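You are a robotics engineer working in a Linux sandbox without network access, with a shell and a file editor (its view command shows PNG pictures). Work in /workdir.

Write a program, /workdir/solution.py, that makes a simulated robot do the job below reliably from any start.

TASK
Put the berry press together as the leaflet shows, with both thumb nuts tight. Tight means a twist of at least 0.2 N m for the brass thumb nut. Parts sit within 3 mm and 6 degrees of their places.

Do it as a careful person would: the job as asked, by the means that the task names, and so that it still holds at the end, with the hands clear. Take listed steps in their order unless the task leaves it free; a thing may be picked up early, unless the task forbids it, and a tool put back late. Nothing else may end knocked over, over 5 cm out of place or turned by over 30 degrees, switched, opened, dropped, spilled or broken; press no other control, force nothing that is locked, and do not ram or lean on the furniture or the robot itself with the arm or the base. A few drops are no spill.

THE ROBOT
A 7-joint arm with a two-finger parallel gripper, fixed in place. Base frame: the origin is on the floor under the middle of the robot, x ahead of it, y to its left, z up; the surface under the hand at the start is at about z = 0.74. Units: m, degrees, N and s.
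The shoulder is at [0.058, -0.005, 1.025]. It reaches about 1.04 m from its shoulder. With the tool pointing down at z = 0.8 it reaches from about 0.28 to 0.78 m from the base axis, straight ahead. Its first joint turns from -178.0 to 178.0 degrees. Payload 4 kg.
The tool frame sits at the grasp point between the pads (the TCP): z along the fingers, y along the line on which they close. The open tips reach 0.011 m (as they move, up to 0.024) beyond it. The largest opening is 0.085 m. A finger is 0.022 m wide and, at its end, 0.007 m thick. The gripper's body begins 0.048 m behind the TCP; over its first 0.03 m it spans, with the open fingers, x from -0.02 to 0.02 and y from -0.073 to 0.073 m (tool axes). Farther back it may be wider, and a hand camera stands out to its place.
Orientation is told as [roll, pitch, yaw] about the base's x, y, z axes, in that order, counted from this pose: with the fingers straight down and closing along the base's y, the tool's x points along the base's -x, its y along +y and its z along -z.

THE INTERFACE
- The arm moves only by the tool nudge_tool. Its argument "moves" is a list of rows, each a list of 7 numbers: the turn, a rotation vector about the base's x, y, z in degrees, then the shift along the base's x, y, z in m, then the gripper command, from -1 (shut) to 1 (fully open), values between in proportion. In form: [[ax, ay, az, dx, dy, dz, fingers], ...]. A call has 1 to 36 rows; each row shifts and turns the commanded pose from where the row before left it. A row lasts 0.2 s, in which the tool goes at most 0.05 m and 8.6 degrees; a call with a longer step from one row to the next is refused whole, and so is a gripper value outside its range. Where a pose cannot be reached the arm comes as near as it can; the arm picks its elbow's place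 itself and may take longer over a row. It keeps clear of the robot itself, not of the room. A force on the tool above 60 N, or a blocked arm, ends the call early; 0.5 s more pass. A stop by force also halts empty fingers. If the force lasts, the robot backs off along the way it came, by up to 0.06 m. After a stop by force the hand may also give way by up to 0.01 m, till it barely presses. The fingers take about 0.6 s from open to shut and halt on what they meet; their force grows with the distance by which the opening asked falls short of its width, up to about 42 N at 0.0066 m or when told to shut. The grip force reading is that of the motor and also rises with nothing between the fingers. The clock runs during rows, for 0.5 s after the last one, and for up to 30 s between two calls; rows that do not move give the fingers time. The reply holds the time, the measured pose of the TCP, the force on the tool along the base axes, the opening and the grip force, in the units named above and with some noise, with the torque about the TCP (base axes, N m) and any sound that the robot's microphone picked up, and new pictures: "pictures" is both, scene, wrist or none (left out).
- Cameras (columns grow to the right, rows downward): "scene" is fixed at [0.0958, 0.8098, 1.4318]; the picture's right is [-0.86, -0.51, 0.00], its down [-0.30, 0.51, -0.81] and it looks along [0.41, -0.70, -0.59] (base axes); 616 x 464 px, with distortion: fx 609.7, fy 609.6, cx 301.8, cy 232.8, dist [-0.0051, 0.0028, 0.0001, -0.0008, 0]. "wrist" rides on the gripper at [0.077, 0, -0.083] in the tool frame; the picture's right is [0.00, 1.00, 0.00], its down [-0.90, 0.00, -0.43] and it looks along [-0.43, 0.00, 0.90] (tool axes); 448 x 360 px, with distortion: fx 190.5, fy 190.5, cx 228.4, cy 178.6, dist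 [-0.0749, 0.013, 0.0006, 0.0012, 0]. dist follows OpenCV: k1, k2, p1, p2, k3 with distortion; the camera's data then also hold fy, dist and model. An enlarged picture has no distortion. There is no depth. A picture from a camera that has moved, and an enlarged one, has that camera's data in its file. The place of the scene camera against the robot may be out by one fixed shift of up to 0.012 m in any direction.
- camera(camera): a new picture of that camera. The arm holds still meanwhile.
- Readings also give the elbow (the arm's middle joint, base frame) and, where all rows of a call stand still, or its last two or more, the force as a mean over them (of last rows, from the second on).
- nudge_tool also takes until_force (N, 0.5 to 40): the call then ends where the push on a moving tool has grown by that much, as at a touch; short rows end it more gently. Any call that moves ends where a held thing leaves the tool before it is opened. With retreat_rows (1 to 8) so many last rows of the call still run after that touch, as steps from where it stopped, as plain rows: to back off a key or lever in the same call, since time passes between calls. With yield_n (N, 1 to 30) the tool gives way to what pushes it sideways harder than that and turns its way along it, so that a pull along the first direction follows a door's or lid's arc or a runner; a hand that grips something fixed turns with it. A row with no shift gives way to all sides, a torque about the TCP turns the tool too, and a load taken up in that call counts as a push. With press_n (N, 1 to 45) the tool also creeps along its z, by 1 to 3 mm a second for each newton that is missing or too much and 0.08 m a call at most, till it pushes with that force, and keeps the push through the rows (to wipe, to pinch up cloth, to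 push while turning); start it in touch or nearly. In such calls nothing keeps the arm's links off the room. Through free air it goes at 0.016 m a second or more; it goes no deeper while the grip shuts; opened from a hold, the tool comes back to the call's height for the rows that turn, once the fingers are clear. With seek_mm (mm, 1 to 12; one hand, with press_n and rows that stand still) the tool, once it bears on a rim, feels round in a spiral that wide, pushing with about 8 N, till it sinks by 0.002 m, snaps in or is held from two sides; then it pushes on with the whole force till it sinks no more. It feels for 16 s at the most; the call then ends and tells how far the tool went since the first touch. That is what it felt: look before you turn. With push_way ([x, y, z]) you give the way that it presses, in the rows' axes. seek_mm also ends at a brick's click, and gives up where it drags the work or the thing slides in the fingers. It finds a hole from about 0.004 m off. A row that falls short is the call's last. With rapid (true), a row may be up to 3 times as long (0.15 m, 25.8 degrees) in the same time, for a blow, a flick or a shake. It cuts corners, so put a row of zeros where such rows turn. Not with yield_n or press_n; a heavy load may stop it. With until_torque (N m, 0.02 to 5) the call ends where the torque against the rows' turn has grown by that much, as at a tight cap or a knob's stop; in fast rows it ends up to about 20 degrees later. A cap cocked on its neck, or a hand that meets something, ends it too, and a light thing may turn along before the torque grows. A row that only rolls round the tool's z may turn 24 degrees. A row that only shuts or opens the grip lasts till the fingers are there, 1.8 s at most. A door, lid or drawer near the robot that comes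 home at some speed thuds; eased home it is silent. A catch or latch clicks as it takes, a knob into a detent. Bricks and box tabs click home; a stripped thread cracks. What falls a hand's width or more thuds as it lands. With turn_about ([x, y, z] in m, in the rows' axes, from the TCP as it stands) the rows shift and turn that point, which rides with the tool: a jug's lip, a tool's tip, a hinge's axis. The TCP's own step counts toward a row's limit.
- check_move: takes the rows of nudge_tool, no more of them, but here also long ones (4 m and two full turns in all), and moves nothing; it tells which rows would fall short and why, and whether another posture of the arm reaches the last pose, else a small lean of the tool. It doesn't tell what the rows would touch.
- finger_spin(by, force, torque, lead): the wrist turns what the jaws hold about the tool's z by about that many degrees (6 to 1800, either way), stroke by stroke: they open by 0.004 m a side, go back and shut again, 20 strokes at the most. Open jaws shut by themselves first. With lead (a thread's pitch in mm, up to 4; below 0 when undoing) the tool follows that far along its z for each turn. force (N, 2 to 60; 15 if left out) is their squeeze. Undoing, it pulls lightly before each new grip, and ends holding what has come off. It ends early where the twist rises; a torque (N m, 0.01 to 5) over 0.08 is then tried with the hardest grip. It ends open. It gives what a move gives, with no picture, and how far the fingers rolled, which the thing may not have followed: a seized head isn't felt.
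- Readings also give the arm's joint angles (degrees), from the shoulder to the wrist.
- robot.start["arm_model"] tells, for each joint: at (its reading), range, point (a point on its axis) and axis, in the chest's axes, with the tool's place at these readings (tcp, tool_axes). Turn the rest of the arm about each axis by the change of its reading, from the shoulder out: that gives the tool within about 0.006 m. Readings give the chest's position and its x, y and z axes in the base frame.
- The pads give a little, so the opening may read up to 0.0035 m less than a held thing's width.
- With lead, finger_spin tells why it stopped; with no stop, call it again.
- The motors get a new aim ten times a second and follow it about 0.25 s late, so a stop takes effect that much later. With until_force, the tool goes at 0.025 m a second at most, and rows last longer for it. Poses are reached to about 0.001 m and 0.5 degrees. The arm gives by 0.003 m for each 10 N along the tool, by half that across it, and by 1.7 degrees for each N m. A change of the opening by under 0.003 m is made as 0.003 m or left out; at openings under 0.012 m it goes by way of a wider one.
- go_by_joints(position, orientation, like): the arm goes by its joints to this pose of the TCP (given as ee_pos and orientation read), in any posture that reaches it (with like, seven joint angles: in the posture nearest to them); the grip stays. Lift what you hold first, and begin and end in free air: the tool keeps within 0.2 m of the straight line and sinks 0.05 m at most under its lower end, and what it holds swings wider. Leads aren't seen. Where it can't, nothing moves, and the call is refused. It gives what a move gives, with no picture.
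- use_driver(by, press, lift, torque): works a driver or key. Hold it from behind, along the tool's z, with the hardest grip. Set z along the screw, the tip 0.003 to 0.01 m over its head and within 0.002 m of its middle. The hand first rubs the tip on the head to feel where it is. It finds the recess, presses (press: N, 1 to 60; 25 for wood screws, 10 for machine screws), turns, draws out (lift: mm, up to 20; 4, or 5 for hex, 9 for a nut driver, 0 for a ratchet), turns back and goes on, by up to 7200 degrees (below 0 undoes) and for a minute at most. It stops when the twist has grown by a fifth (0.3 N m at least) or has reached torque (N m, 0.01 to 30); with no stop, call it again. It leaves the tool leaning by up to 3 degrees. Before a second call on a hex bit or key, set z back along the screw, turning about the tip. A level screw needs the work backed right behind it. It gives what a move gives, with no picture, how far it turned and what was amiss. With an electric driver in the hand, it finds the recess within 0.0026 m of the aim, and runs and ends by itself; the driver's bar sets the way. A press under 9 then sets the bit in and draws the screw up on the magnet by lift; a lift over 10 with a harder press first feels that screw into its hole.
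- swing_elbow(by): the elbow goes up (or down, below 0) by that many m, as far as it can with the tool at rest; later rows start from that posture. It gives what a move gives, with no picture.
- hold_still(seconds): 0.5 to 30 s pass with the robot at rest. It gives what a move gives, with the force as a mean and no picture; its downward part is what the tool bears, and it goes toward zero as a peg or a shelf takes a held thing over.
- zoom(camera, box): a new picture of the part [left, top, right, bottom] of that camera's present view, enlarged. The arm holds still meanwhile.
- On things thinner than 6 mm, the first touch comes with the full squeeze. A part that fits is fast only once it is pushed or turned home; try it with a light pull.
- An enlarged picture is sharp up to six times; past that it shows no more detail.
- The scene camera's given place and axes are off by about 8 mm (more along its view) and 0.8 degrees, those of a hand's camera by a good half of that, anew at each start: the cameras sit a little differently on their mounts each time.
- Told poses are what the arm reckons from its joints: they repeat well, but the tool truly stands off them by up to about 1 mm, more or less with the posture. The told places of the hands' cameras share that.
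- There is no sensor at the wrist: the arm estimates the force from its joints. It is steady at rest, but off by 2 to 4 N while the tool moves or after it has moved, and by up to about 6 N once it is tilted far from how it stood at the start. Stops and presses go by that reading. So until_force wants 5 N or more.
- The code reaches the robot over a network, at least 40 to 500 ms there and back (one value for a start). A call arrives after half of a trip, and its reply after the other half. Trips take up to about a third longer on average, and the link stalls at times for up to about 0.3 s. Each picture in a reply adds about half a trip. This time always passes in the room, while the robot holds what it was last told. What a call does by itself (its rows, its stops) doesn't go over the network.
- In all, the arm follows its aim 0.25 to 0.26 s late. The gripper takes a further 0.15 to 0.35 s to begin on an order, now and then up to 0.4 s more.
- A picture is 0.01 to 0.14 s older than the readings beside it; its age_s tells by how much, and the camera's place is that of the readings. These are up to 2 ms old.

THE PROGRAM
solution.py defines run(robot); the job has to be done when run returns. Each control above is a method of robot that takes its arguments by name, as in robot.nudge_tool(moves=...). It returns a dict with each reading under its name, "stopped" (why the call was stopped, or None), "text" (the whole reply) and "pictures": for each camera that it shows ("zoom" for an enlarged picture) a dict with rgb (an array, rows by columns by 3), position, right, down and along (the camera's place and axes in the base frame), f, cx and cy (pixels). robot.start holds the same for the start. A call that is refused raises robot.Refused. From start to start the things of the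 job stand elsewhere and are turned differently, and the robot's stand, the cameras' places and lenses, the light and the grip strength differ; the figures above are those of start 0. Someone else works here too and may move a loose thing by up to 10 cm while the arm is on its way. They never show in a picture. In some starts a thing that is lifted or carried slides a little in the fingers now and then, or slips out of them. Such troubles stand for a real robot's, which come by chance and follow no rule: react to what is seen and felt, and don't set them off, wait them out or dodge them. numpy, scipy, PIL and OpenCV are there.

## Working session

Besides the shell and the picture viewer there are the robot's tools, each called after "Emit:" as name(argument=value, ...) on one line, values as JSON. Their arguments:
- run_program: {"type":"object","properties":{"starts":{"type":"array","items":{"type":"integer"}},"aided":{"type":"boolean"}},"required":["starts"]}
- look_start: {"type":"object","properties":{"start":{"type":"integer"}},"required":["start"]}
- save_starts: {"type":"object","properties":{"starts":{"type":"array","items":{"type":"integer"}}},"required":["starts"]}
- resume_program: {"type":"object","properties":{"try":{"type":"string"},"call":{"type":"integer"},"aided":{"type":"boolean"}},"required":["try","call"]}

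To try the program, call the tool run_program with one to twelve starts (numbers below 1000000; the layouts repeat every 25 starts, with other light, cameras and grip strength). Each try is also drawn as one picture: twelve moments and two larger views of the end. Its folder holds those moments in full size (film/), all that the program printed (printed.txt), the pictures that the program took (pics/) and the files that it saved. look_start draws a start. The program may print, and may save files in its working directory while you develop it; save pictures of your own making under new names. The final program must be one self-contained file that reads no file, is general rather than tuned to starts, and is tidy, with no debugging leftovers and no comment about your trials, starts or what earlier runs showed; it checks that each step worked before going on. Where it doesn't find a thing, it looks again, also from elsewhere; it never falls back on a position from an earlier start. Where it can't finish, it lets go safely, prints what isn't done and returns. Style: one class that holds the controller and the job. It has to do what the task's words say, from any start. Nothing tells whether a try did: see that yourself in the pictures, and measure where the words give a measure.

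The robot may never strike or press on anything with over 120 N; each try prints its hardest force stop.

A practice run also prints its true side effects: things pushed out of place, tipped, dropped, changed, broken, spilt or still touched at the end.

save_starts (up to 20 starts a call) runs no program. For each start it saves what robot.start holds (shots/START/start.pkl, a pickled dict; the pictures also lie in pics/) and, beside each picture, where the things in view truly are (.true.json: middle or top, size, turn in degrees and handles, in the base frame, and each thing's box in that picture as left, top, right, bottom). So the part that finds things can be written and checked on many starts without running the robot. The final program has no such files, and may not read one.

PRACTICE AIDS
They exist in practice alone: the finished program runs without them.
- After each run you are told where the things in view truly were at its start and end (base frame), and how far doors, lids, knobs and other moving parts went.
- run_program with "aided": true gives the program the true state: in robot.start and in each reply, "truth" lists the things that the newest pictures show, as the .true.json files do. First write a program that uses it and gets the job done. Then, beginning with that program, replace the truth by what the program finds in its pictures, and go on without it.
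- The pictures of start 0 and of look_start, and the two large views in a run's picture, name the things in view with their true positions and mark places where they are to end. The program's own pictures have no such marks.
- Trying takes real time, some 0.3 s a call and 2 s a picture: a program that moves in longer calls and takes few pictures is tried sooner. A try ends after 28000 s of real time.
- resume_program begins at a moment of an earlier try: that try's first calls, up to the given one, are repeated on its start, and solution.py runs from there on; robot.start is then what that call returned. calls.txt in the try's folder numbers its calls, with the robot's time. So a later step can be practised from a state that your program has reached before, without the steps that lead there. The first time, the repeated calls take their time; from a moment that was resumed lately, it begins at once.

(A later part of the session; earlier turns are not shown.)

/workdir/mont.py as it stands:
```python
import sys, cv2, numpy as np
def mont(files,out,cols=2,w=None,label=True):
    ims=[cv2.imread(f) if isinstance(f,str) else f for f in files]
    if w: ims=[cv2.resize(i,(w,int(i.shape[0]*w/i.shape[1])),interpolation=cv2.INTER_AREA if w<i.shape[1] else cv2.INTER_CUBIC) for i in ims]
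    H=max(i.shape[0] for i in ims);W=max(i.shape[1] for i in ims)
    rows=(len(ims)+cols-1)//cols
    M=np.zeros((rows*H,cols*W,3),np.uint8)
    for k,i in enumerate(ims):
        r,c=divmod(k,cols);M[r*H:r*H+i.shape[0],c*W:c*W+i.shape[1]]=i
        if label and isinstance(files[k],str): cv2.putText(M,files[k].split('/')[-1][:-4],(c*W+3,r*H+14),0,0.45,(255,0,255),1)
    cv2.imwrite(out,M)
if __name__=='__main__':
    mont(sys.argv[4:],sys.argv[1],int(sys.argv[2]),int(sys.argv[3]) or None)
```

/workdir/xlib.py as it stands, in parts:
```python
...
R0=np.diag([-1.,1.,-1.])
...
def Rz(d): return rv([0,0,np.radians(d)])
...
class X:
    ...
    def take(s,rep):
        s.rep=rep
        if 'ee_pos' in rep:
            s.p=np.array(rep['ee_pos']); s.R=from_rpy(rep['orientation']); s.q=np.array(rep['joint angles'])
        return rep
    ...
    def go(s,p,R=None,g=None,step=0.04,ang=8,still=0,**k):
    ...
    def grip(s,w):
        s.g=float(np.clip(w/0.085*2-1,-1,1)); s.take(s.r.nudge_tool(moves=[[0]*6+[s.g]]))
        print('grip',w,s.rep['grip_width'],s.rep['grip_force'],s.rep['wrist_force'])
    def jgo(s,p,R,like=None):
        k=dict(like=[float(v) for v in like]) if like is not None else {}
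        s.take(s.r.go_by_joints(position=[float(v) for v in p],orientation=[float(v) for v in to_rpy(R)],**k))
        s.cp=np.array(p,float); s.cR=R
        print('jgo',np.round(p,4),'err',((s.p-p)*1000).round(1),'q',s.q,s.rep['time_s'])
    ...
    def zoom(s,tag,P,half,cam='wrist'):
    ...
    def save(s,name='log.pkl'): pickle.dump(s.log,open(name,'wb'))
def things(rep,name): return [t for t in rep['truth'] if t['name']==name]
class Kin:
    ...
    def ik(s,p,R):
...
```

View /workdir/v/a.png

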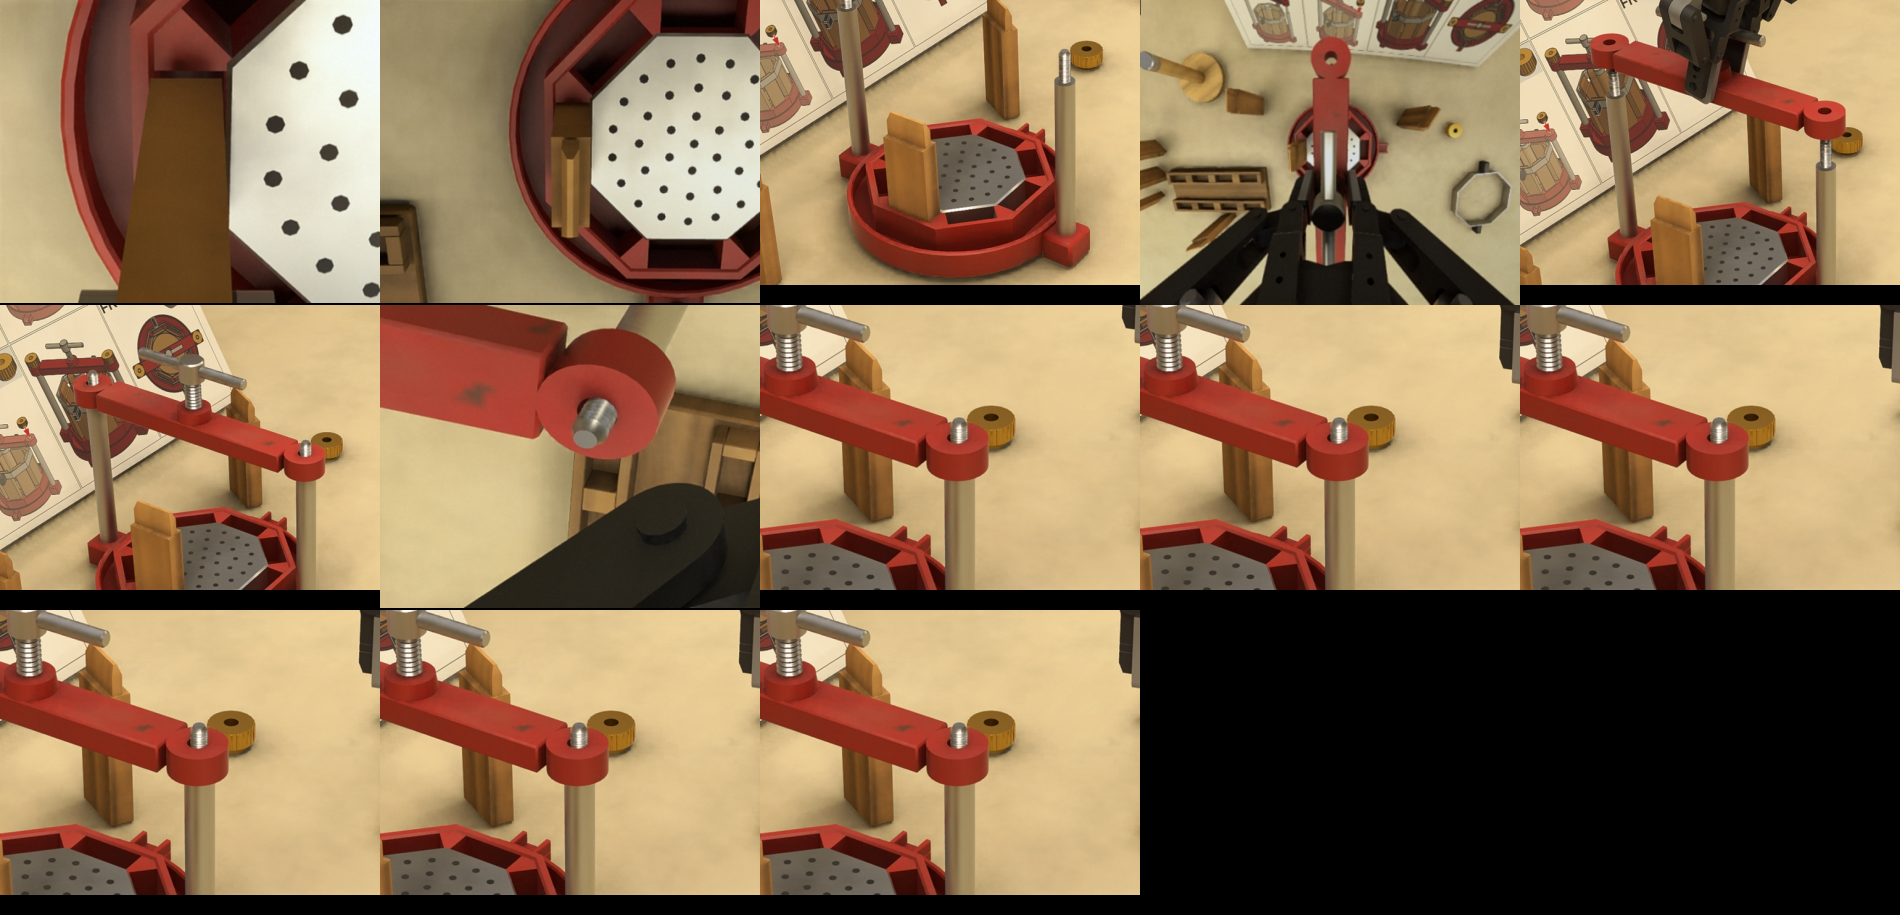

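```bash
cd /workdir; tail -3 runs/006*/calls.txt; cat > e5.py <<'EOF'
def run(robot):
    st=pickle.load(open('/workdir/shots/0/start.pkl','rb')) if 'arm_model' not in robot.start else robot.start
    print(robot.start.keys())
    if not robot.start.get('pictures'): robot.start['pictures']={}
    for c in ('scene','wrist'): robot.start['pictures'][c]=robot.camera(camera=c)['pictures'][c]
    x=X(robot); K=Kin(st); x.g=0.0
    def jg(p,R):
        q,ok=K.ik(np.array(p),R); assert ok,(p,q); x.jgo(np.array(p),R,q)
    C=np.array([0.6343,0.0915,0.74]); A=-1.5
    def pan(r,a,z): return C+Rz(A+a)@[r,0,z]
    def short(): print({k:v for k,v in x.rep.items() if k not in ('text','pictures','truth','chest position','chest axes','elbow','joint angles')})
    x.go([0.53,-0.115,0.95],Rz(90)@R0); x.zoom('n',[0.53,-0.115,0.75],0.03); x.zoom('n',[0.53,-0.115,0.75],0.03,'scene')
    R=Rz(90)@R0; P=np.array([0.661,-0.137,0.767]); x.go(P+[0,0,0.1],R); x.grip(0.05); x.go(P,step=0.02,still=2); x.grip(0.0); x.go(P+[0,0,0.03],step=0.01,still=3); x.go(P+[0,0,0.22])
    R=Rz(A+180)@R0; x.go(pan(0.092,180,0.24),R); x.go(pan(0.092,180,0.175+0.027),still=2); x.zoom('nut',pan(0.092,180,0.17),0.03); x.zoom('nut',pan(0.092,180,0.17),0.03,'scene')
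    x.go(pan(0.092,180,0.155+0.027),until_force=10); short();x.zoom('nut',pan(0.092,180,0.17),0.03,'scene')
    for i in range(4):
        x.take(robot.finger_spin(by=720,force=15,torque=0.35,lead=1.25)); short(); x.zoom('nut',pan(0.092,180,0.17),0.03,'scene')
    print(x.rep['text'])
    x.cp=x.p.copy(); x.cR=x.R.copy(); x.g=0.0; x.go([*x.cp[:2],1.02])
    x.save()
EOF
cat xlib.py e5.py > solution.py
```

```text
54 85.6 s finger_spin
55 85.7 s zoom
56 87.2 s nudge_tool
```

Emit:
resume_program(try="006_start0", call=56, aided=true)

```text
start 0: the program ran to its end; ended at 117 s after 26 calls; force stops 0; side effects: none; picture: runs/007_start0/film.png
truly, at the start (base frame, m): press pan middle [0.634, 0.082, 0.824], turned -2.0 degrees; oak stave middle [0.641, 0.457, 0.79], turned 41.0 degrees; oak stave middle [0.484, 0.133, 0.79], turned 126.0 degrees; oak stave middle [0.714, 0.226, 0.79], turned -4.0 degrees; oak stave middle [0.485, 0.324, 0.79], turned 109.0 degrees; oak stave middle [0.528, 0.488, 0.79], turned -55.0 degrees; oak stave middle [0.44, 0.314, 0.79], turned -25.0 degrees; oak stave middle [0.585, 0.465, 0.79], turned -130.0 degrees; oak stave middle [0.684, -0.042, 0.79], turned 149.0 degrees; steel hoop middle [0.517, -0.218, 0.748], turned -86.0 degrees; wooden plunger middle [0.77, 0.333, 0.791], turned -59.0 degrees; crossbar middle [0.76, -0.273, 0.769], turned 1.0 degrees; brass thumb nut middle [0.468, 0.016, 0.747], turned 0.0 degrees; brass thumb nut middle [0.661, -0.137, 0.747], turned 17.0 degrees; stave stand middle [0.55, 0.329, 0.752], turned -90.0 degrees; press leaflet middle [0.893, 0.022, 0.873], turned -95.0 degrees
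truly, at the end (base frame, m): press pan middle [0.634, 0.082, 0.824], turned -2.0 degrees; oak stave middle [0.641, 0.457, 0.79], turned 41.0 degrees; oak stave middle [0.635, 0.144, 0.804], turned 178.0 degrees; oak stave middle [0.714, 0.226, 0.79], turned -4.0 degrees; oak stave middle [0.485, 0.324, 0.79], turned 109.0 degrees; oak stave middle [0.528, 0.488, 0.79], turned -55.0 degrees; oak stave middle [0.44, 0.314, 0.79], turned -25.0 degrees; oak stave middle [0.585, 0.465, 0.79], turned -130.0 degrees; oak stave middle [0.684, -0.042, 0.79], turned 149.0 degrees; steel hoop middle [0.517, -0.218, 0.748], turned -86.0 degrees; wooden plunger middle [0.77, 0.333, 0.791], turned -59.0 degrees; crossbar middle [0.635, 0.092, 0.915], turned -2.0 degrees; brass thumb nut middle [0.53, -0.115, 0.747], turned -9.0 degrees; brass thumb nut middle [0.629, -0.076, 0.747], turned 88.0 degrees; stave stand middle [0.55, 0.329, 0.752], turned -90.0 degrees; press leaflet middle [0.893, 0.022, 0.873], turned -95.0 degrees
 pose now lies on the row's line, as far along as the tool got
{'stopped': "stopped in row 1: the force on the tool changed by as much as was asked; the commanded pose now lies on the row's line, as far along as the tool got", 'time_s': 106.3, 'ee_pos': [0.542, 0.094, 0.9325], 'orientation': [-0.2, 0.2, 123.3], 'wrist_force': [1.0, -0.9, 1.6], 'torque': [0.14, 0.1, -0.02], 'grip_width': 0.0, 'grip_force': 32.4, "joints allow a turn about the tool's z of": [160.0, -290.0], 'stopped in row 1': "the force on the tool changed by as much as was asked; the commanded pose now lies on the row's line, as far along as the tool got"}
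{'stopped': 'the jaws are shut, and hold nothing', 'time_s': 108.5, 'ee_pos': [0.5423, 0.094, 0.9325], 'orientation': [-0.3, 0.2, 123.3], 'wrist_force': [1.3, -0.9, 1.5], 'mean force': [1.27, -0.89, 1.42], 'torque': [0.13, 0.13, -0.03], 'grip_width': 0.0, 'grip_force': 32.6, 'fingers rolled': 0.0, 'strokes': 0}
{'stopped': 'the jaws are shut, and hold nothing', 'time_s': 110.8, 'ee_pos': [0.5422, 0.094, 0.9325], 'orientation': [-0.3, 0.2, 123.3], 'wrist_force': [1.3, -0.8, 1.4], 'mean force': [1.29, -0.9, 1.41], 'torque': [0.13, 0.12, -0.03], 'grip_width': 0.0, 'grip_force': 32.4, 'fingers rolled': 0.0, 'strokes': 0}
{'stopped': 'the jaws are shut, and hold nothing', 'time_s': 113.1, 'ee_pos': [0.5423, 0.094, 0.9325], 'orientation': [-0.3, 0.2, 123.3], 'wrist_force': [1.3, -0.9, 1.4], 'mean force': [1.31, -0.89, 1.41], 'torque': [0.15, 0.13, -0.03], 'grip_width': 0.0, 'grip_force': 32.4, 'fingers rolled': 0.0, 'strokes': 0}
{'stopped': 'the jaws are shut, and hold nothing', 'time_s': 115.3, 'ee_pos': [0.5423, 0.094, 0.9325], 'orientation': [-0.3, 0.2, 123.3], 'wrist_force': [1.3, -0.9, 1.4], 'mean force': [1.3, -0.9, 1.4], 'torque': [0.16, 0.12, -0.04], 'grip_width': 0.0, 'grip_force': 31.7, 'fingers rolled': 0.0, 'strokes': 0}
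time_s: 115.3
ee_pos: [0.5423, 0.094, 0.9325]
orientation: [-0.3, 0.2, 123.3]
wrist_force: [1.3, -0.9, 1.4]
mean force: [1.3, -0.9, 1.4]
torque: [0.16, 0.12, -0.04]
grip_width: 0.0
grip_force: 31.7
joint angles: [10.9, 30.2, -0.1, 87.6, 0.1, 61.9, -67.8]
elbow: [0.2689, 0.0351, 1.3891]
chest position: [0.0001, 0.0001, 1.0248]
chest axes: [[1.0, 0.0, 0.0], [0.0, 1.0, 0.0], [0.0, 0.0, 1.0]]
fingers rolled: 0.0
strokes: 0
stopped: the jaws are shut, and hold nothing
go [0.5423 0.094  1.02  ] err mm [-0.4  0.   0.3] deg [ 0.08 -0.31 -0.1 ] q [ 11.1  25.6   0.3  78.1  -0.1  75.6 -67.6] F [0.9, -0.2, 0.1] w 0.0428 0.1
```

```bash
cd /workdir; head -14 runs/007*/printed.txt | cut -c1-330 | sed 's/deg.*F \[/F [/' ; cat > showlog.py <<'EOF'
import pickle,sys,glob
from mont import mont
L=pickle.load(open(glob.glob(f'runs/{sys.argv[1]}*/log.pkl')[0],'rb'))
a,b=(int(v) for v in sys.argv[2].split(':'))
mont([e['pic']['rgb'][...,::-1] for e in L[a:b]],'v/a.png',int(sys.argv[3]),int(sys.argv[4]))
EOF
python3 showlog.py 007 0:3 3 400
```

```text
dict_keys(['stopped', 'text', 'time_s', 'ee_pos', 'orientation', 'wrist_force', 'torque', 'grip_width', 'grip_force', 'joint angles', 'elbow', "joints allow a turn about the tool's z of", 'chest position', 'chest axes', 'truth', 'pictures', 'arm_model'])
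go [ 0.53  -0.115  0.95 ] err mm [-0.5  0.1  0.2] F [2.6, 0.4, 0.8] w 0.0425 0.0 
go [ 0.661 -0.137  0.867] err mm [-0.3  0.5 -0.8] F [1.6, 0.5, 1.1] w 0.0425 0.2 
grip 0.05 0.0503 0.1 [1.1, 0.2, 1.1]
go [ 0.661 -0.137  0.767] err mm [-0.6  0.4 -1. ] F [1.6, 0.5, 0.1] w 0.0503 0.1 
grip 0.0 0.0279 41.8 [1.2, 0.6, 2.1]
go [ 0.661 -0.137  0.797] err mm [-0.5  0.3 -0.4] F [1.1, 0.2, -0.5] w 0.0279 41.2 
go [ 0.661 -0.137  0.987] err mm [-0.5  0.5 -0.5] F [0.7, 0.8, -0.8] w 0.0279 42.1 
go [0.5423 0.0939 0.98  ] err mm [  74.5 -143.4    4.5] F [1.3, 0.1, 0.3] w 0.0 32.2 stopped in row 5: the held thing left the tool; the commanded pose is now the measured one
go [0.5423 0.0939 0.942 ] err mm [-0.2  0.3  0. ] F [0.4, -0.5, 0.0] w 0.0 32.4 
go [0.5423 0.0939 0.922 ] err mm [-0.3  0.1 10.5] F [1.0, -0.9, 1.6] w 0.0 32.4 stopped in row 1: the force on the tool changed by as much as was asked; the commanded pose now lies on the row's line, as far along as the tool got
{'stopped': "stopped in row 1: the force on the tool changed by as much as was asked; the commanded pose now lies on the row's line, as far along as the tool got", 'time_s': 106.3, 'ee_pos': [0.542, 0.094, 0.9325], 'orientation': [-0.2, 0.2, 123.3], 'wrist_force': [1.0, -0.9, 1.6], 'torque': [0.14, 0.1, -0.02], 'grip_width': 0.0
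{'stopped': 'the jaws are shut, and hold nothing', 'time_s': 108.5, 'ee_pos': [0.5423, 0.094, 0.9325], 'orientation': [-0.3, 0.2, 123.3], 'wrist_force': [1.3, -0.9, 1.5], 'mean force': [1.27, -0.89, 1.42], 'torque': [0.13, 0.13, -0.03], 'grip_width': 0.0, 'grip_force': 32.6, 'fingers rolled': 0.0, 'strokes': 0}
{'stopped': 'the jaws are shut, and hold nothing', 'time_s': 110.8, 'ee_pos': [0.5422, 0.094, 0.9325], 'orientation': [-0.3, 0.2, 123.3], 'wrist_force': [1.3, -0.8, 1.4], 'mean force': [1.29, -0.9, 1.41], 'torque': [0.13, 0.12, -0.03], 'grip_width': 0.0, 'grip_force': 32.4, 'fingers rolled': 0.0, 'strokes': 0}
```

View /workdir/v/a.png

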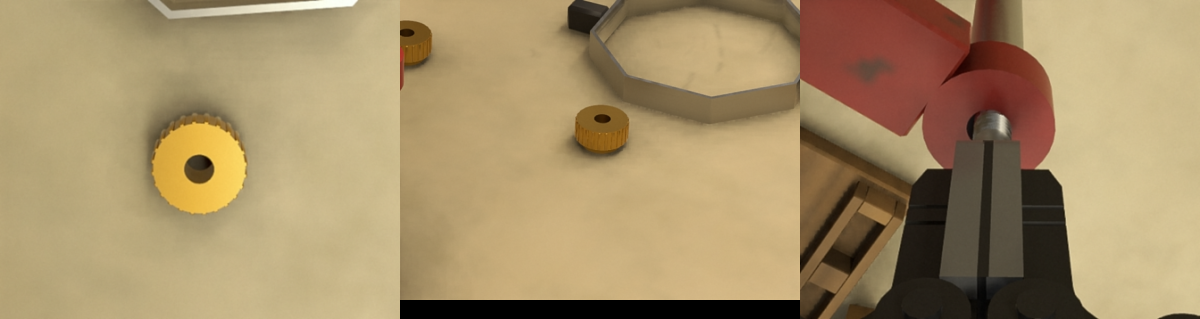

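```bash
cd /workdir; cat > e6.py <<'EOF'
def run(robot):
    x=X(robot); K=Kin(robot.start)
    def jg(p,R):
        q,ok=K.ik(np.array(p),R); assert ok,(p,q); x.jgo(np.array(p),R,q)
    N=sorted(things(robot.start,'brass thumb nut'),key=lambda t:np.hypot(*t['centre'][:2]))[0]
    P=np.array([*N['centre'][:2],0.7665]); R=Rz(90)@R0
    jg(P+[0,0,0.25],R); x.grip(0.05); x.go(P+[0,0,0.05]); x.go(P,step=0.02,still=2); x.grip(0.0); x.go(P+[0,0,0.03],step=0.01,still=3); x.zoom('n',x.p-[0,0,0.015],0.025)
    x.go(P+[0,0,0.22]); x.zoom('n',x.p-[0,0,0.015],0.025)
    for i in range(4):
        x.go(P+[0.0,0.2*(1-i%2),0.22],Rz(90+60*(1-i%2))@R0); x.zoom('n',x.p-[0,0,0.015],0.025)
        if x.rep['grip_width']<0.01: break
    x.save()
EOF
cat xlib.py e6.py > solution.py
```

```text
(no output)
```

Emit:
run_program(starts=[0,4,7,15], aided=true)

```text
start 0: the program ran to its end; ended at 35 s after 17 calls; force stops 0; side effects: berry nut1 is still touched; picture: runs/008_start0/film.png
truly, at the start (base frame, m): press pan middle [0.634, 0.082, 0.824], turned -2.0 degrees; oak stave middle [0.641, 0.457, 0.79], turned 41.0 degrees; oak stave middle [0.484, 0.133, 0.79], turned 126.0 degrees; oak stave middle [0.714, 0.226, 0.79], turned -4.0 degrees; oak stave middle [0.485, 0.324, 0.79], turned 109.0 degrees; oak stave middle [0.528, 0.488, 0.79], turned -55.0 degrees; oak stave middle [0.44, 0.314, 0.79], turned -25.0 degrees; oak stave middle [0.585, 0.465, 0.79], turned -130.0 degrees; oak stave middle [0.684, -0.042, 0.79], turned 149.0 degrees; steel hoop middle [0.517, -0.218, 0.748], turned -86.0 degrees; wooden plunger middle [0.77, 0.333, 0.791], turned -59.0 degrees; crossbar middle [0.76, -0.273, 0.769], turned 1.0 degrees; brass thumb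 nut middle [0.468, 0.016, 0.747], turned 0.0 degrees; brass thumb nut middle [0.661, -0.137, 0.747], turned 17.0 degrees; stave stand middle [0.55, 0.329, 0.752], turned -90.0 degrees; press leaflet middle [0.893, 0.022, 0.873], turned -95.0 degrees
truly, at the end (base frame, m): press pan middle [0.634, 0.082, 0.824], turned -2.0 degrees; oak stave middle [0.641, 0.457, 0.79], turned 41.0 degrees; oak stave middle [0.484, 0.133, 0.79], turned 126.0 degrees; oak stave middle [0.714, 0.226, 0.79], turned -4.0 degrees; oak stave middle [0.485, 0.324, 0.79], turned 109.0 degrees; oak stave middle [0.528, 0.488, 0.79], turned -55.0 degrees; oak stave middle [0.44, 0.314, 0.79], turned -25.0 degrees; oak stave middle [0.585, 0.465, 0.79], turned -130.0 degrees; oak stave middle [0.684, -0.042, 0.79], turned 149.0 degrees; steel hoop middle [0.517, -0.218, 0.748], turned -86.0 degrees; wooden plunger middle [0.77, 0.333, 0.791], turned -59.0 degrees; crossbar middle [0.76, -0.273, 0.769], turned 1.0 degrees; brass thumb nut middle [0.468, 0.018, 0.964], turned 0.0 degrees; brass thumb nut middle [0.661, -0.137, 0.747], turned 17.0 degrees; stave stand middle [0.55, 0.329, 0.752], turned -90.0 degrees; press leaflet middle [0.893, 0.022, 0.873], turned -95.0 degrees
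jgo [0.468  0.016  1.0165] err [-0.3  0.   0. ] q [  3.5  15.2   2.   94.3  -0.7  70.3 -91.2] 12.8
grip 0.05 0.0503 0.0 [1.4, 0.9, 0.7]
go [0.468  0.016  0.8165] err mm [ 0.  -0.1  0.1] deg [-0.   0.1  0.1] q [  2.5  32.2   0.7 111.9  -0.6  36.  -91.3] F [1.5, 0.7, -0.1] w 0.0503 0.1 
go [0.468  0.016  0.7665] err mm [-0.1  0.  -0.2] deg [-0.   0.1  0.1] q [  2.7  38.5   0.9 113.7  -1.2  27.8 -90.8] F [1.5, 0.1, 0.5] w 0.0503 0.1 
grip 0.0 0.0272 41.7 [1.4, 0.1, 0.4]
go [0.468  0.016  0.7965] err mm [-0.2 -0.2 -0.2] deg [0.  0.  0.1] q [  2.9  34.6   1.3 112.9  -1.3  32.6 -90.7] F [1.7, 0.5, -0.4] w 0.0272 41.7 
go [0.468  0.016  0.9865] err mm [-0.2  0.3 -0.9] deg [-0.   0.1  0.1] q [  3.   17.    1.2  97.8  -0.4  65.2 -91.6] F [1.2, -0.4, -0.8] w 0.0272 42.3 
go [0.468  0.216  0.9865] err mm [-0.1 -0.5 -0.2] deg [ 0.4  -0.11 -0.  ] q [ 17.6  24.4 -14.7  87.6   6.2  68.5 -63.3] F [2.1, 0.1, 0.3] w 0.0272 42.4 
go [0.468  0.016  0.9865] err mm [ 0.5  1.  -0.9] deg [0.1 0.1 0. ] q [  2.8  17.1   1.   97.7  -0.5  65.3 -91.7] F [1.4, 0.1, -0.2] w 0.0272 41.8 
go [0.468  0.216  0.9865] err mm [ 0.2  0.5 -0.4] deg [-0.04  0.14 -0.3 ] q [ 17.9  24.8 -14.7  87.    6.5  69.2 -63.9] F [1.8, 0.9, -0.2] w 0.0272 41.8 
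go [0.468  0.016  0.9865] err mm [0.4 0.4 0.2] deg [-0.1  0.2  0.1] q [  2.5  17.1   0.4  97.5   0.   65.6 -92. ] F [0.3, 0.6, -0.1] w 0.0272 41.5

start 4: the program ran to its end; ended at 33 s after 17 calls; force stops 0; side effects: berry nut1 is still touched; picture: runs/008_start4/film.png
truly, at the start (base frame, m): press pan middle [0.595, -0.01, 0.824], turned -96.0 degrees; oak stave middle [0.44, 0.265, 0.79], turned 82.0 degrees; oak stave middle [0.439, 0.019, 0.79], turned 92.0 degrees; oak stave middle [0.44, 0.069, 0.79], turned 119.0 degrees; oak stave middle [0.482, 0.23, 0.79], turned -71.0 degrees; oak stave middle [0.511, 0.387, 0.79], turned -121.0 degrees; oak stave middle [0.619, 0.378, 0.79], turned -63.0 degrees; oak stave middle [0.477, 0.32, 0.79], turned 166.0 degrees; oak stave middle [0.756, -0.065, 0.79], turned 152.0 degrees; steel hoop middle [0.503, -0.283, 0.748], turned -18.0 degrees; wooden plunger middle [0.674, 0.225, 0.791], turned -92.0 degrees; crossbar middle [0.523, -0.511, 0.769], turned 30.0 degrees; brass thumb nut middle [0.439, -0.138, 0.747], turned -120.0 degrees; brass thumb nut middle [0.739, -0.125, 0.747], turned -137.0 degrees; stave stand middle [0.55, 0.229, 0.752], turned -90.0 degrees
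truly, at the end (base frame, m): press pan middle [0.595, -0.01, 0.824], turned -96.0 degrees; oak stave middle [0.44, 0.265, 0.79], turned 82.0 degrees; oak stave middle [0.439, 0.019, 0.79], turned 92.0 degrees; oak stave middle [0.44, 0.069, 0.79], turned 119.0 degrees; oak stave middle [0.482, 0.23, 0.79], turned -71.0 degrees; oak stave middle [0.511, 0.387, 0.79], turned -121.0 degrees; oak stave middle [0.477, 0.32, 0.79], turned 166.0 degrees; oak stave middle [0.756, -0.065, 0.79], turned 152.0 degrees; steel hoop middle [0.503, -0.283, 0.748], turned -18.0 degrees; wooden plunger middle [0.674, 0.225, 0.791], turned -92.0 degrees; crossbar middle [0.523, -0.511, 0.769], turned 30.0 degrees; brass thumb nut middle [0.439, -0.137, 0.967], turned -120.0 degrees; brass thumb nut middle [0.739, -0.125, 0.747], turned -137.0 degrees
jgo [ 0.439  -0.138   1.0165] err [ 0.4  0.4 -0.1] q [-19.7  14.8   0.6  94.8  -0.2  70.4 -69.5] 11.0
grip 0.05 0.0505 0.0 [2.4, 0.4, 0.7]
go [ 0.439  -0.138   0.8165] err mm [ 0.4  0.3 -1.1] deg [0.1 0.2 0.1] q [-19.   32.    1.6 112.7  -1.6  35.5 -68.3] F [2.8, -0.1, 3.3] w 0.0505 0.1 
go [ 0.439  -0.138   0.7665] err mm [-0.6 -0.2 -0.3] deg [0.1 0.1 0.1] q [-19.2  38.1   1.6 114.7  -2.2  27.3 -67.6] F [0.4, 1.4, 0.6] w 0.0499 0.1 
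grip 0.0 0.0273 33.7 [0.3, 1.7, 0.4]
go [ 0.439  -0.138   0.7965] err mm [-0.1 -0.1  0. ] deg [0.  0.  0.1] q [-19.8  34.2   0.7 113.7  -0.8  32.1 -68.9] F [0.4, 2.3, -0.7] w 0.0273 34.0 
go [ 0.439  -0.138   0.9865] err mm [-0.4  0.   0.2] deg [0.1 0.  0.1] q [-18.4  16.2   2.4  98.7  -0.8  65.2 -68.9] F [3.1, 1.9, -0.2] w 0.0273 33.8 
go [0.439  0.062  0.9865] err mm [-0.4  0.7 -0.2] deg [-0.09  0.05  0.2 ] q [ -4.3  15.  -17.1 101.5   4.9  64.4 -44.2] F [1.5, 0.2, 0.6] w 0.0273 33.5 
go [ 0.439  -0.138   0.9865] err mm [-0.5 -0.3 -0.3] deg [-0.1  0.   0. ] q [-18.6  16.3   2.1  98.8  -0.6  65.  -69.2] F [3.4, 1.2, 2.6] w 0.0273 33.9 
go [0.439  0.062  0.9865] err mm [ 0.1  0.1 -0.8] deg [ 0.12 -0.19  0.  ] q [ -2.8  14.6 -14.9 101.9   4.   63.8 -43.4] F [3.4, -0.7, 0.1] w 0.0273 33.6 
go [ 0.439  -0.138   0.9865] err mm [-0.2 -0.1 -0.4] deg [-0.1  0.2 -0. ] q [-19.   16.4   1.4  98.6  -0.2  65.2 -69.6] F [3.3, 2.8, -0.9] w 0.0273 33.7

start 7: the program ran to its end; ended at 31 s after 17 calls; force stops 0; side effects: berry nut1 is still touched; picture: runs/008_start7/film.png
truly, at the start (base frame, m): press pan middle [0.61, 0.024, 0.824], turned -90.0 degrees; oak stave middle [0.63, 0.351, 0.79], turned 125.0 degrees; oak stave middle [0.471, 0.209, 0.79], turned -4.0 degrees; oak stave middle [0.49, -0.015, 0.79], turned -43.0 degrees; oak stave middle [0.443, -0.067, 0.79], turned -178.0 degrees; oak stave middle [0.608, 0.43, 0.79], turned -160.0 degrees; oak stave middle [0.444, 0.387, 0.79], turned -6.0 degrees; oak stave middle [0.553, 0.402, 0.79], turned -177.0 degrees; oak stave middle [0.758, 0.079, 0.79], turned -151.0 degrees; steel hoop middle [0.56, -0.184, 0.748], turned -93.0 degrees; wooden plunger middle [0.695, 0.215, 0.791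], turned -119.0 degrees; crossbar middle [0.612, -0.345, 0.769], turned 161.0 degrees; brass thumb nut middle [0.44, -0.228, 0.747], turned 66.0 degrees; brass thumb nut middle [0.574, -0.432, 0.747], turned 65.0 degrees; stave stand middle [0.55, 0.279, 0.752], turned -90.0 degrees
truly, at the end (base frame, m): press pan middle [0.61, 0.024, 0.824], turned -90.0 degrees; oak stave middle [0.63, 0.351, 0.79], turned 125.0 degrees; oak stave middle [0.471, 0.209, 0.79], turned -4.0 degrees; oak stave middle [0.49, -0.015, 0.79], turned -43.0 degrees; oak stave middle [0.443, -0.067, 0.79], turned -178.0 degrees; oak stave middle [0.608, 0.43, 0.79], turned -160.0 degrees; oak stave middle [0.444, 0.387, 0.79], turned -6.0 degrees; oak stave middle [0.553, 0.402, 0.79], turned -177.0 degrees; oak stave middle [0.758, 0.079, 0.79], turned -151.0 degrees; steel hoop middle [0.56, -0.184, 0.748], turned -93.0 degrees; wooden plunger middle [0.695, 0.215, 0.791], turned -119.0 degrees; crossbar middle [0.612, -0.345, 0.769], turned 161.0 degrees; brass thumb nut middle [0.44, -0.229, 0.967], turned 66.0 degrees; brass thumb nut middle [0.574, -0.432, 0.747], turned 65.0 degrees
jgo [ 0.44   -0.228   1.0165] err [-0.2  0.2  0. ] q [-29.3  19.9   2.7  87.6  -1.   72.6 -57.8] 10.8
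grip 0.05 0.0506 0.1 [0.1, 0.2, 0.9]
go [ 0.44   -0.228   0.8165] err mm [ 0.3 -0.3 -0.5] deg [0.1 0.1 0.1] q [-30.1  35.4   1.6 105.   -1.5  39.8 -57.4] F [0.8, 0.6, 2.8] w 0.0506 0.1 
go [ 0.44   -0.228   0.7665] err mm [ 0.   0.1 -0.4] deg [0.1 0.1 0.1] q [-30.   41.    1.7 106.9  -2.1  32.2 -56.9] F [1.0, 0.2, 2.0] w 0.0506 0.0 
grip 0.0 0.0282 30.2 [1.0, -0.1, 2.1]
go [ 0.44   -0.228   0.7965] err mm [-0.2  0.2 -0.4] deg [0.1 0.  0.1] q [-29.8  37.5   2.  106.   -2.1  36.6 -56.8] F [0.2, -0.4, -2.0] w 0.0282 29.5 
go [ 0.44   -0.228   0.9865] err mm [-0.2  0.7  0.4] deg [0.1 0.1 0.1] q [-29.5  21.2   2.3  91.3  -0.9  67.5 -57.9] F [-1.2, 0.6, 1.1] w 0.0282 29.5 
go [ 0.44   -0.028   0.9865] err mm [-0.4  0.4  0.5] deg [ 0.31 -0.06  0.1 ] q [-16.   14.2 -14.2 102.1   3.5  64.1 -29.3] F [0.4, 0.4, 0.7] w 0.0282 30.0 
go [ 0.44   -0.228   0.9865] err mm [-0.4 -0.8  0.3] deg [-0.2 -0.2  0. ] q [-29.5  21.1   2.4  91.6  -0.9  67.1 -57.9] F [0.9, 1.0, 0.5] w 0.0275 29.6 
go [ 0.44   -0.028   0.9865] err mm [-0.2  0.7 -0.3] deg [-0.14 -0.04  0.2 ] q [-15.6  14.2 -14.2 102.2   4.   64.  -29.7] F [-0.9, -0.5, 1.5] w 0.0275 29.8 
go [ 0.44   -0.228   0.9865] err mm [-0.5 -0.8 -0.1] deg [-0.2 -0.1  0. ] q [-29.6  21.2   2.2  91.5  -0.8  67.2 -58. ] F [-0.5, 2.1, 1.3] w 0.0275 30.0

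start 15: the program ran to its end; ended at 34 s after 17 calls; force stops 0; side effects: berry nut1 is still touched; picture: runs/008_start15/film.png
truly, at the start (base frame, m): press pan middle [0.624, 0.061, 0.824], turned -89.0 degrees; oak stave middle [0.783, 0.319, 0.79], turned -34.0 degrees; oak stave middle [0.526, 0.474, 0.79], turned -168.0 degrees; oak stave middle [0.586, 0.472, 0.79], turned -89.0 degrees; oak stave middle [0.439, 0.27, 0.79], turned -1.0 degrees; oak stave middle [0.52, 0.15, 0.747], turned 24.0 degrees; oak stave middle [0.589, 0.206, 0.79], turned -164.0 degrees; oak stave middle [0.755, 0.18, 0.79], turned -122.0 degrees; oak stave middle [0.423, 0.337, 0.79], turned -14.0 degrees; steel hoop middle [0.589, -0.159, 0.748], turned 159.0 degrees; wooden plunger middle [0.691, 0.405, 0.791], turned -78.0 degrees; crossbar middle [0.736, -0.26, 0.769], turned -77.0 degrees; brass thumb nut middle [0.428, 0.078, 0.747], turned -134.0 degrees; brass thumb nut middle [0.667, -0.29, 0.747], turned -178.0 degrees; stave stand middle [0.533, 0.323, 0.752], turned -89.0 degrees
truly, at the end (base frame, m): press pan middle [0.624, 0.061, 0.824], turned -89.0 degrees; oak stave middle [0.783, 0.319, 0.79], turned -34.0 degrees; oak stave middle [0.526, 0.474, 0.79], turned -168.0 degrees; oak stave middle [0.586, 0.472, 0.79], turned -89.0 degrees; oak stave middle [0.439, 0.27, 0.79], turned -1.0 degrees; oak stave middle [0.52, 0.15, 0.747], turned 24.0 degrees; oak stave middle [0.589, 0.206, 0.79], turned -164.0 degrees; oak stave middle [0.755, 0.18, 0.79], turned -122.0 degrees; oak stave middle [0.423, 0.337, 0.79], turned -14.0 degrees; steel hoop middle [0.589, -0.159, 0.748], turned 159.0 degrees; wooden plunger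 middle [0.691, 0.405, 0.791], turned -78.0 degrees; crossbar middle [0.736, -0.26, 0.769], turned -77.0 degrees; brass thumb nut middle [0.428, 0.078, 0.967], turned -134.0 degrees; brass thumb nut middle [0.667, -0.29, 0.747], turned -178.0 degrees; stave stand middle [0.533, 0.323, 0.752], turned -89.0 degrees
jgo [0.428  0.078  1.0165] err [-0.3  0.1  0.3] q [  13.8   11.1    2.6   99.6   -0.8   69.2 -100.7] 11.9
grip 0.05 0.05 0.1 [0.4, 0.7, 0.7]
go [0.428  0.078  0.8165] err mm [ 0.3  0.3 -0.4] deg [0.2 0.1 0.2] q [  12.3   29.5    1.   118.    -1.4   32.5 -100.1] F [0.4, 0.6, 0.5] w 0.05 0.0 
go [0.428  0.078  0.7665] err mm [-0.7  0.   0. ] deg [0.2 0.  0.2] q [ 12.3  36.3   1.  120.1  -2.1  23.6 -99.3] F [-0.1, 1.3, 0.9] w 0.05 0.1 
grip 0.0 0.028 35.1 [-0.2, 1.3, 1.2]
go [0.428  0.078  0.7965] err mm [0.5 0.1 0.3] deg [0.3 0.  0.2] q [  11.9   32.1    0.5  118.9   -1.    28.9 -100.3] F [0.1, 0.8, 0.1] w 0.028 34.5 
go [0.428  0.078  0.9865] err mm [-0.1  0.1  0.1] deg [0.2 0.  0.3] q [  13.3   12.8    2.1  103.4   -0.8   63.8 -100.7] F [1.3, 0.9, -0.2] w 0.028 34.8 
go [0.428  0.278  0.9865] err mm [ 0.1 -0.1 -0.8] deg [-0.05 -0.09 -0.2 ] q [ 26.1  24.7 -16.1  87.4   7.2  68.9 -73.6] F [1.1, 0.3, -0.2] w 0.028 34.8 
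go [0.428  0.078  0.9865] err mm [-0.7  0.  -0.8] deg [-0.1 -0.   0.1] q [ 1.270e+01  1.290e+01  1.000e+00  1.035e+02 -1.000e-01  6.360e+01
 -1.015e+02] F [1.8, 1.1, 1.4] w 0.028 35.0 
go [0.428  0.278  0.9865] err mm [ 0.   0.6 -0.9] deg [-0.14 -0.04 -0.  ] q [ 27.2  24.7 -14.6  87.3   6.6  69.  -72.9] F [0.2, 0.1, -0.1] w 0.028 34.6 
go [0.428  0.078  0.9865] err mm [-0.8 -0.3 -0.7] deg [ 0.1 -0.1 -0.1] q [  13.6   12.7    2.4  103.7   -0.7   63.4 -101.1] F [0.0, 0.0, 0.0] w 0.028 35.0
```

```bash
cd /workdir; ls runs; for r in runs/008* runs/009* runs/01*; do echo $r; tail -n +5 $r/printed.txt | sed 's/err.*F \[/F [/' | cut -c1-150; done;  python3 - <<'EOF'
import pickle,glob,numpy as np
from mont import mont
I=[]
for f in sorted(glob.glob('runs/*/log.pkl'))[-4:]:
    L=[e['pic']['rgb'][...,::-1] for e in pickle.load(open(f,'rb'))]; I+=L+[L[0]*0]*(6-len(L))
mont(I,'v/a.png',6,250)
EOF
```

```text
001_start0
003_start0
004_start0
005_start0
006_start0
007_start0
008_start0
008_start15
008_start4
008_start7
runs/008_start0
grip 0.0 0.0272 41.7 [1.4, 0.1, 0.4]
go [0.468  0.016  0.7965] F [1.7, 0.5, -0.4] w 0.0272 41.7 
go [0.468  0.016  0.9865] F [1.2, -0.4, -0.8] w 0.0272 42.3 
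go [0.468  0.216  0.9865] F [2.1, 0.1, 0.3] w 0.0272 42.4 
go [0.468  0.016  0.9865] F [1.4, 0.1, -0.2] w 0.0272 41.8 
go [0.468  0.216  0.9865] F [1.8, 0.9, -0.2] w 0.0272 41.8 
go [0.468  0.016  0.9865] F [0.3, 0.6, -0.1] w 0.0272 41.5 
runs/008_start15
grip 0.0 0.028 35.1 [-0.2, 1.3, 1.2]
go [0.428  0.078  0.7965] F [0.1, 0.8, 0.1] w 0.028 34.5 
go [0.428  0.078  0.9865] F [1.3, 0.9, -0.2] w 0.028 34.8 
go [0.428  0.278  0.9865] F [1.1, 0.3, -0.2] w 0.028 34.8 
go [0.428  0.078  0.9865] err mm [-0.7  0.  -0.8] deg [-0.1 -0.   0.1] q [ 1.270e+01  1.290e+01  1.000e+00  1.035e+02 -1.000e-01  6.360e+01
 -1.015e+02] F [1.8, 1.1, 1.4] w 0.028 35.0 
go [0.428  0.278  0.9865] F [0.2, 0.1, -0.1] w 0.028 34.6 
go [0.428  0.078  0.9865] F [0.0, 0.0, 0.0] w 0.028 35.0 
runs/008_start4
grip 0.0 0.0273 33.7 [0.3, 1.7, 0.4]
go [ 0.439  -0.138   0.7965] F [0.4, 2.3, -0.7] w 0.0273 34.0 
go [ 0.439  -0.138   0.9865] F [3.1, 1.9, -0.2] w 0.0273 33.8 
go [0.439  0.062  0.9865] F [1.5, 0.2, 0.6] w 0.0273 33.5 
go [ 0.439  -0.138   0.9865] F [3.4, 1.2, 2.6] w 0.0273 33.9 
go [0.439  0.062  0.9865] F [3.4, -0.7, 0.1] w 0.0273 33.6 
go [ 0.439  -0.138   0.9865] F [3.3, 2.8, -0.9] w 0.0273 33.7 
runs/008_start7
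grip 0.0 0.0282 30.2 [1.0, -0.1, 2.1]
go [ 0.44   -0.228   0.7965] F [0.2, -0.4, -2.0] w 0.0282 29.5 
go [ 0.44   -0.228   0.9865] F [-1.2, 0.6, 1.1] w 0.0282 29.5 
go [ 0.44   -0.028   0.9865] F [0.4, 0.4, 0.7] w 0.0282 30.0 
go [ 0.44   -0.228   0.9865] F [0.9, 1.0, 0.5] w 0.0275 29.6 
go [ 0.44   -0.028   0.9865] F [-0.9, -0.5, 1.5] w 0.0275 29.8 
go [ 0.44   -0.228   0.9865] F [-0.5, 2.1, 1.3] w 0.0275 30.0 
runs/009*
runs/01*tail: cannot open 'runs/009*/printed.txt' for reading: No such file or directory
tail: cannot open 'runs/01*/printed.txt' for reading: No such file or directory
```

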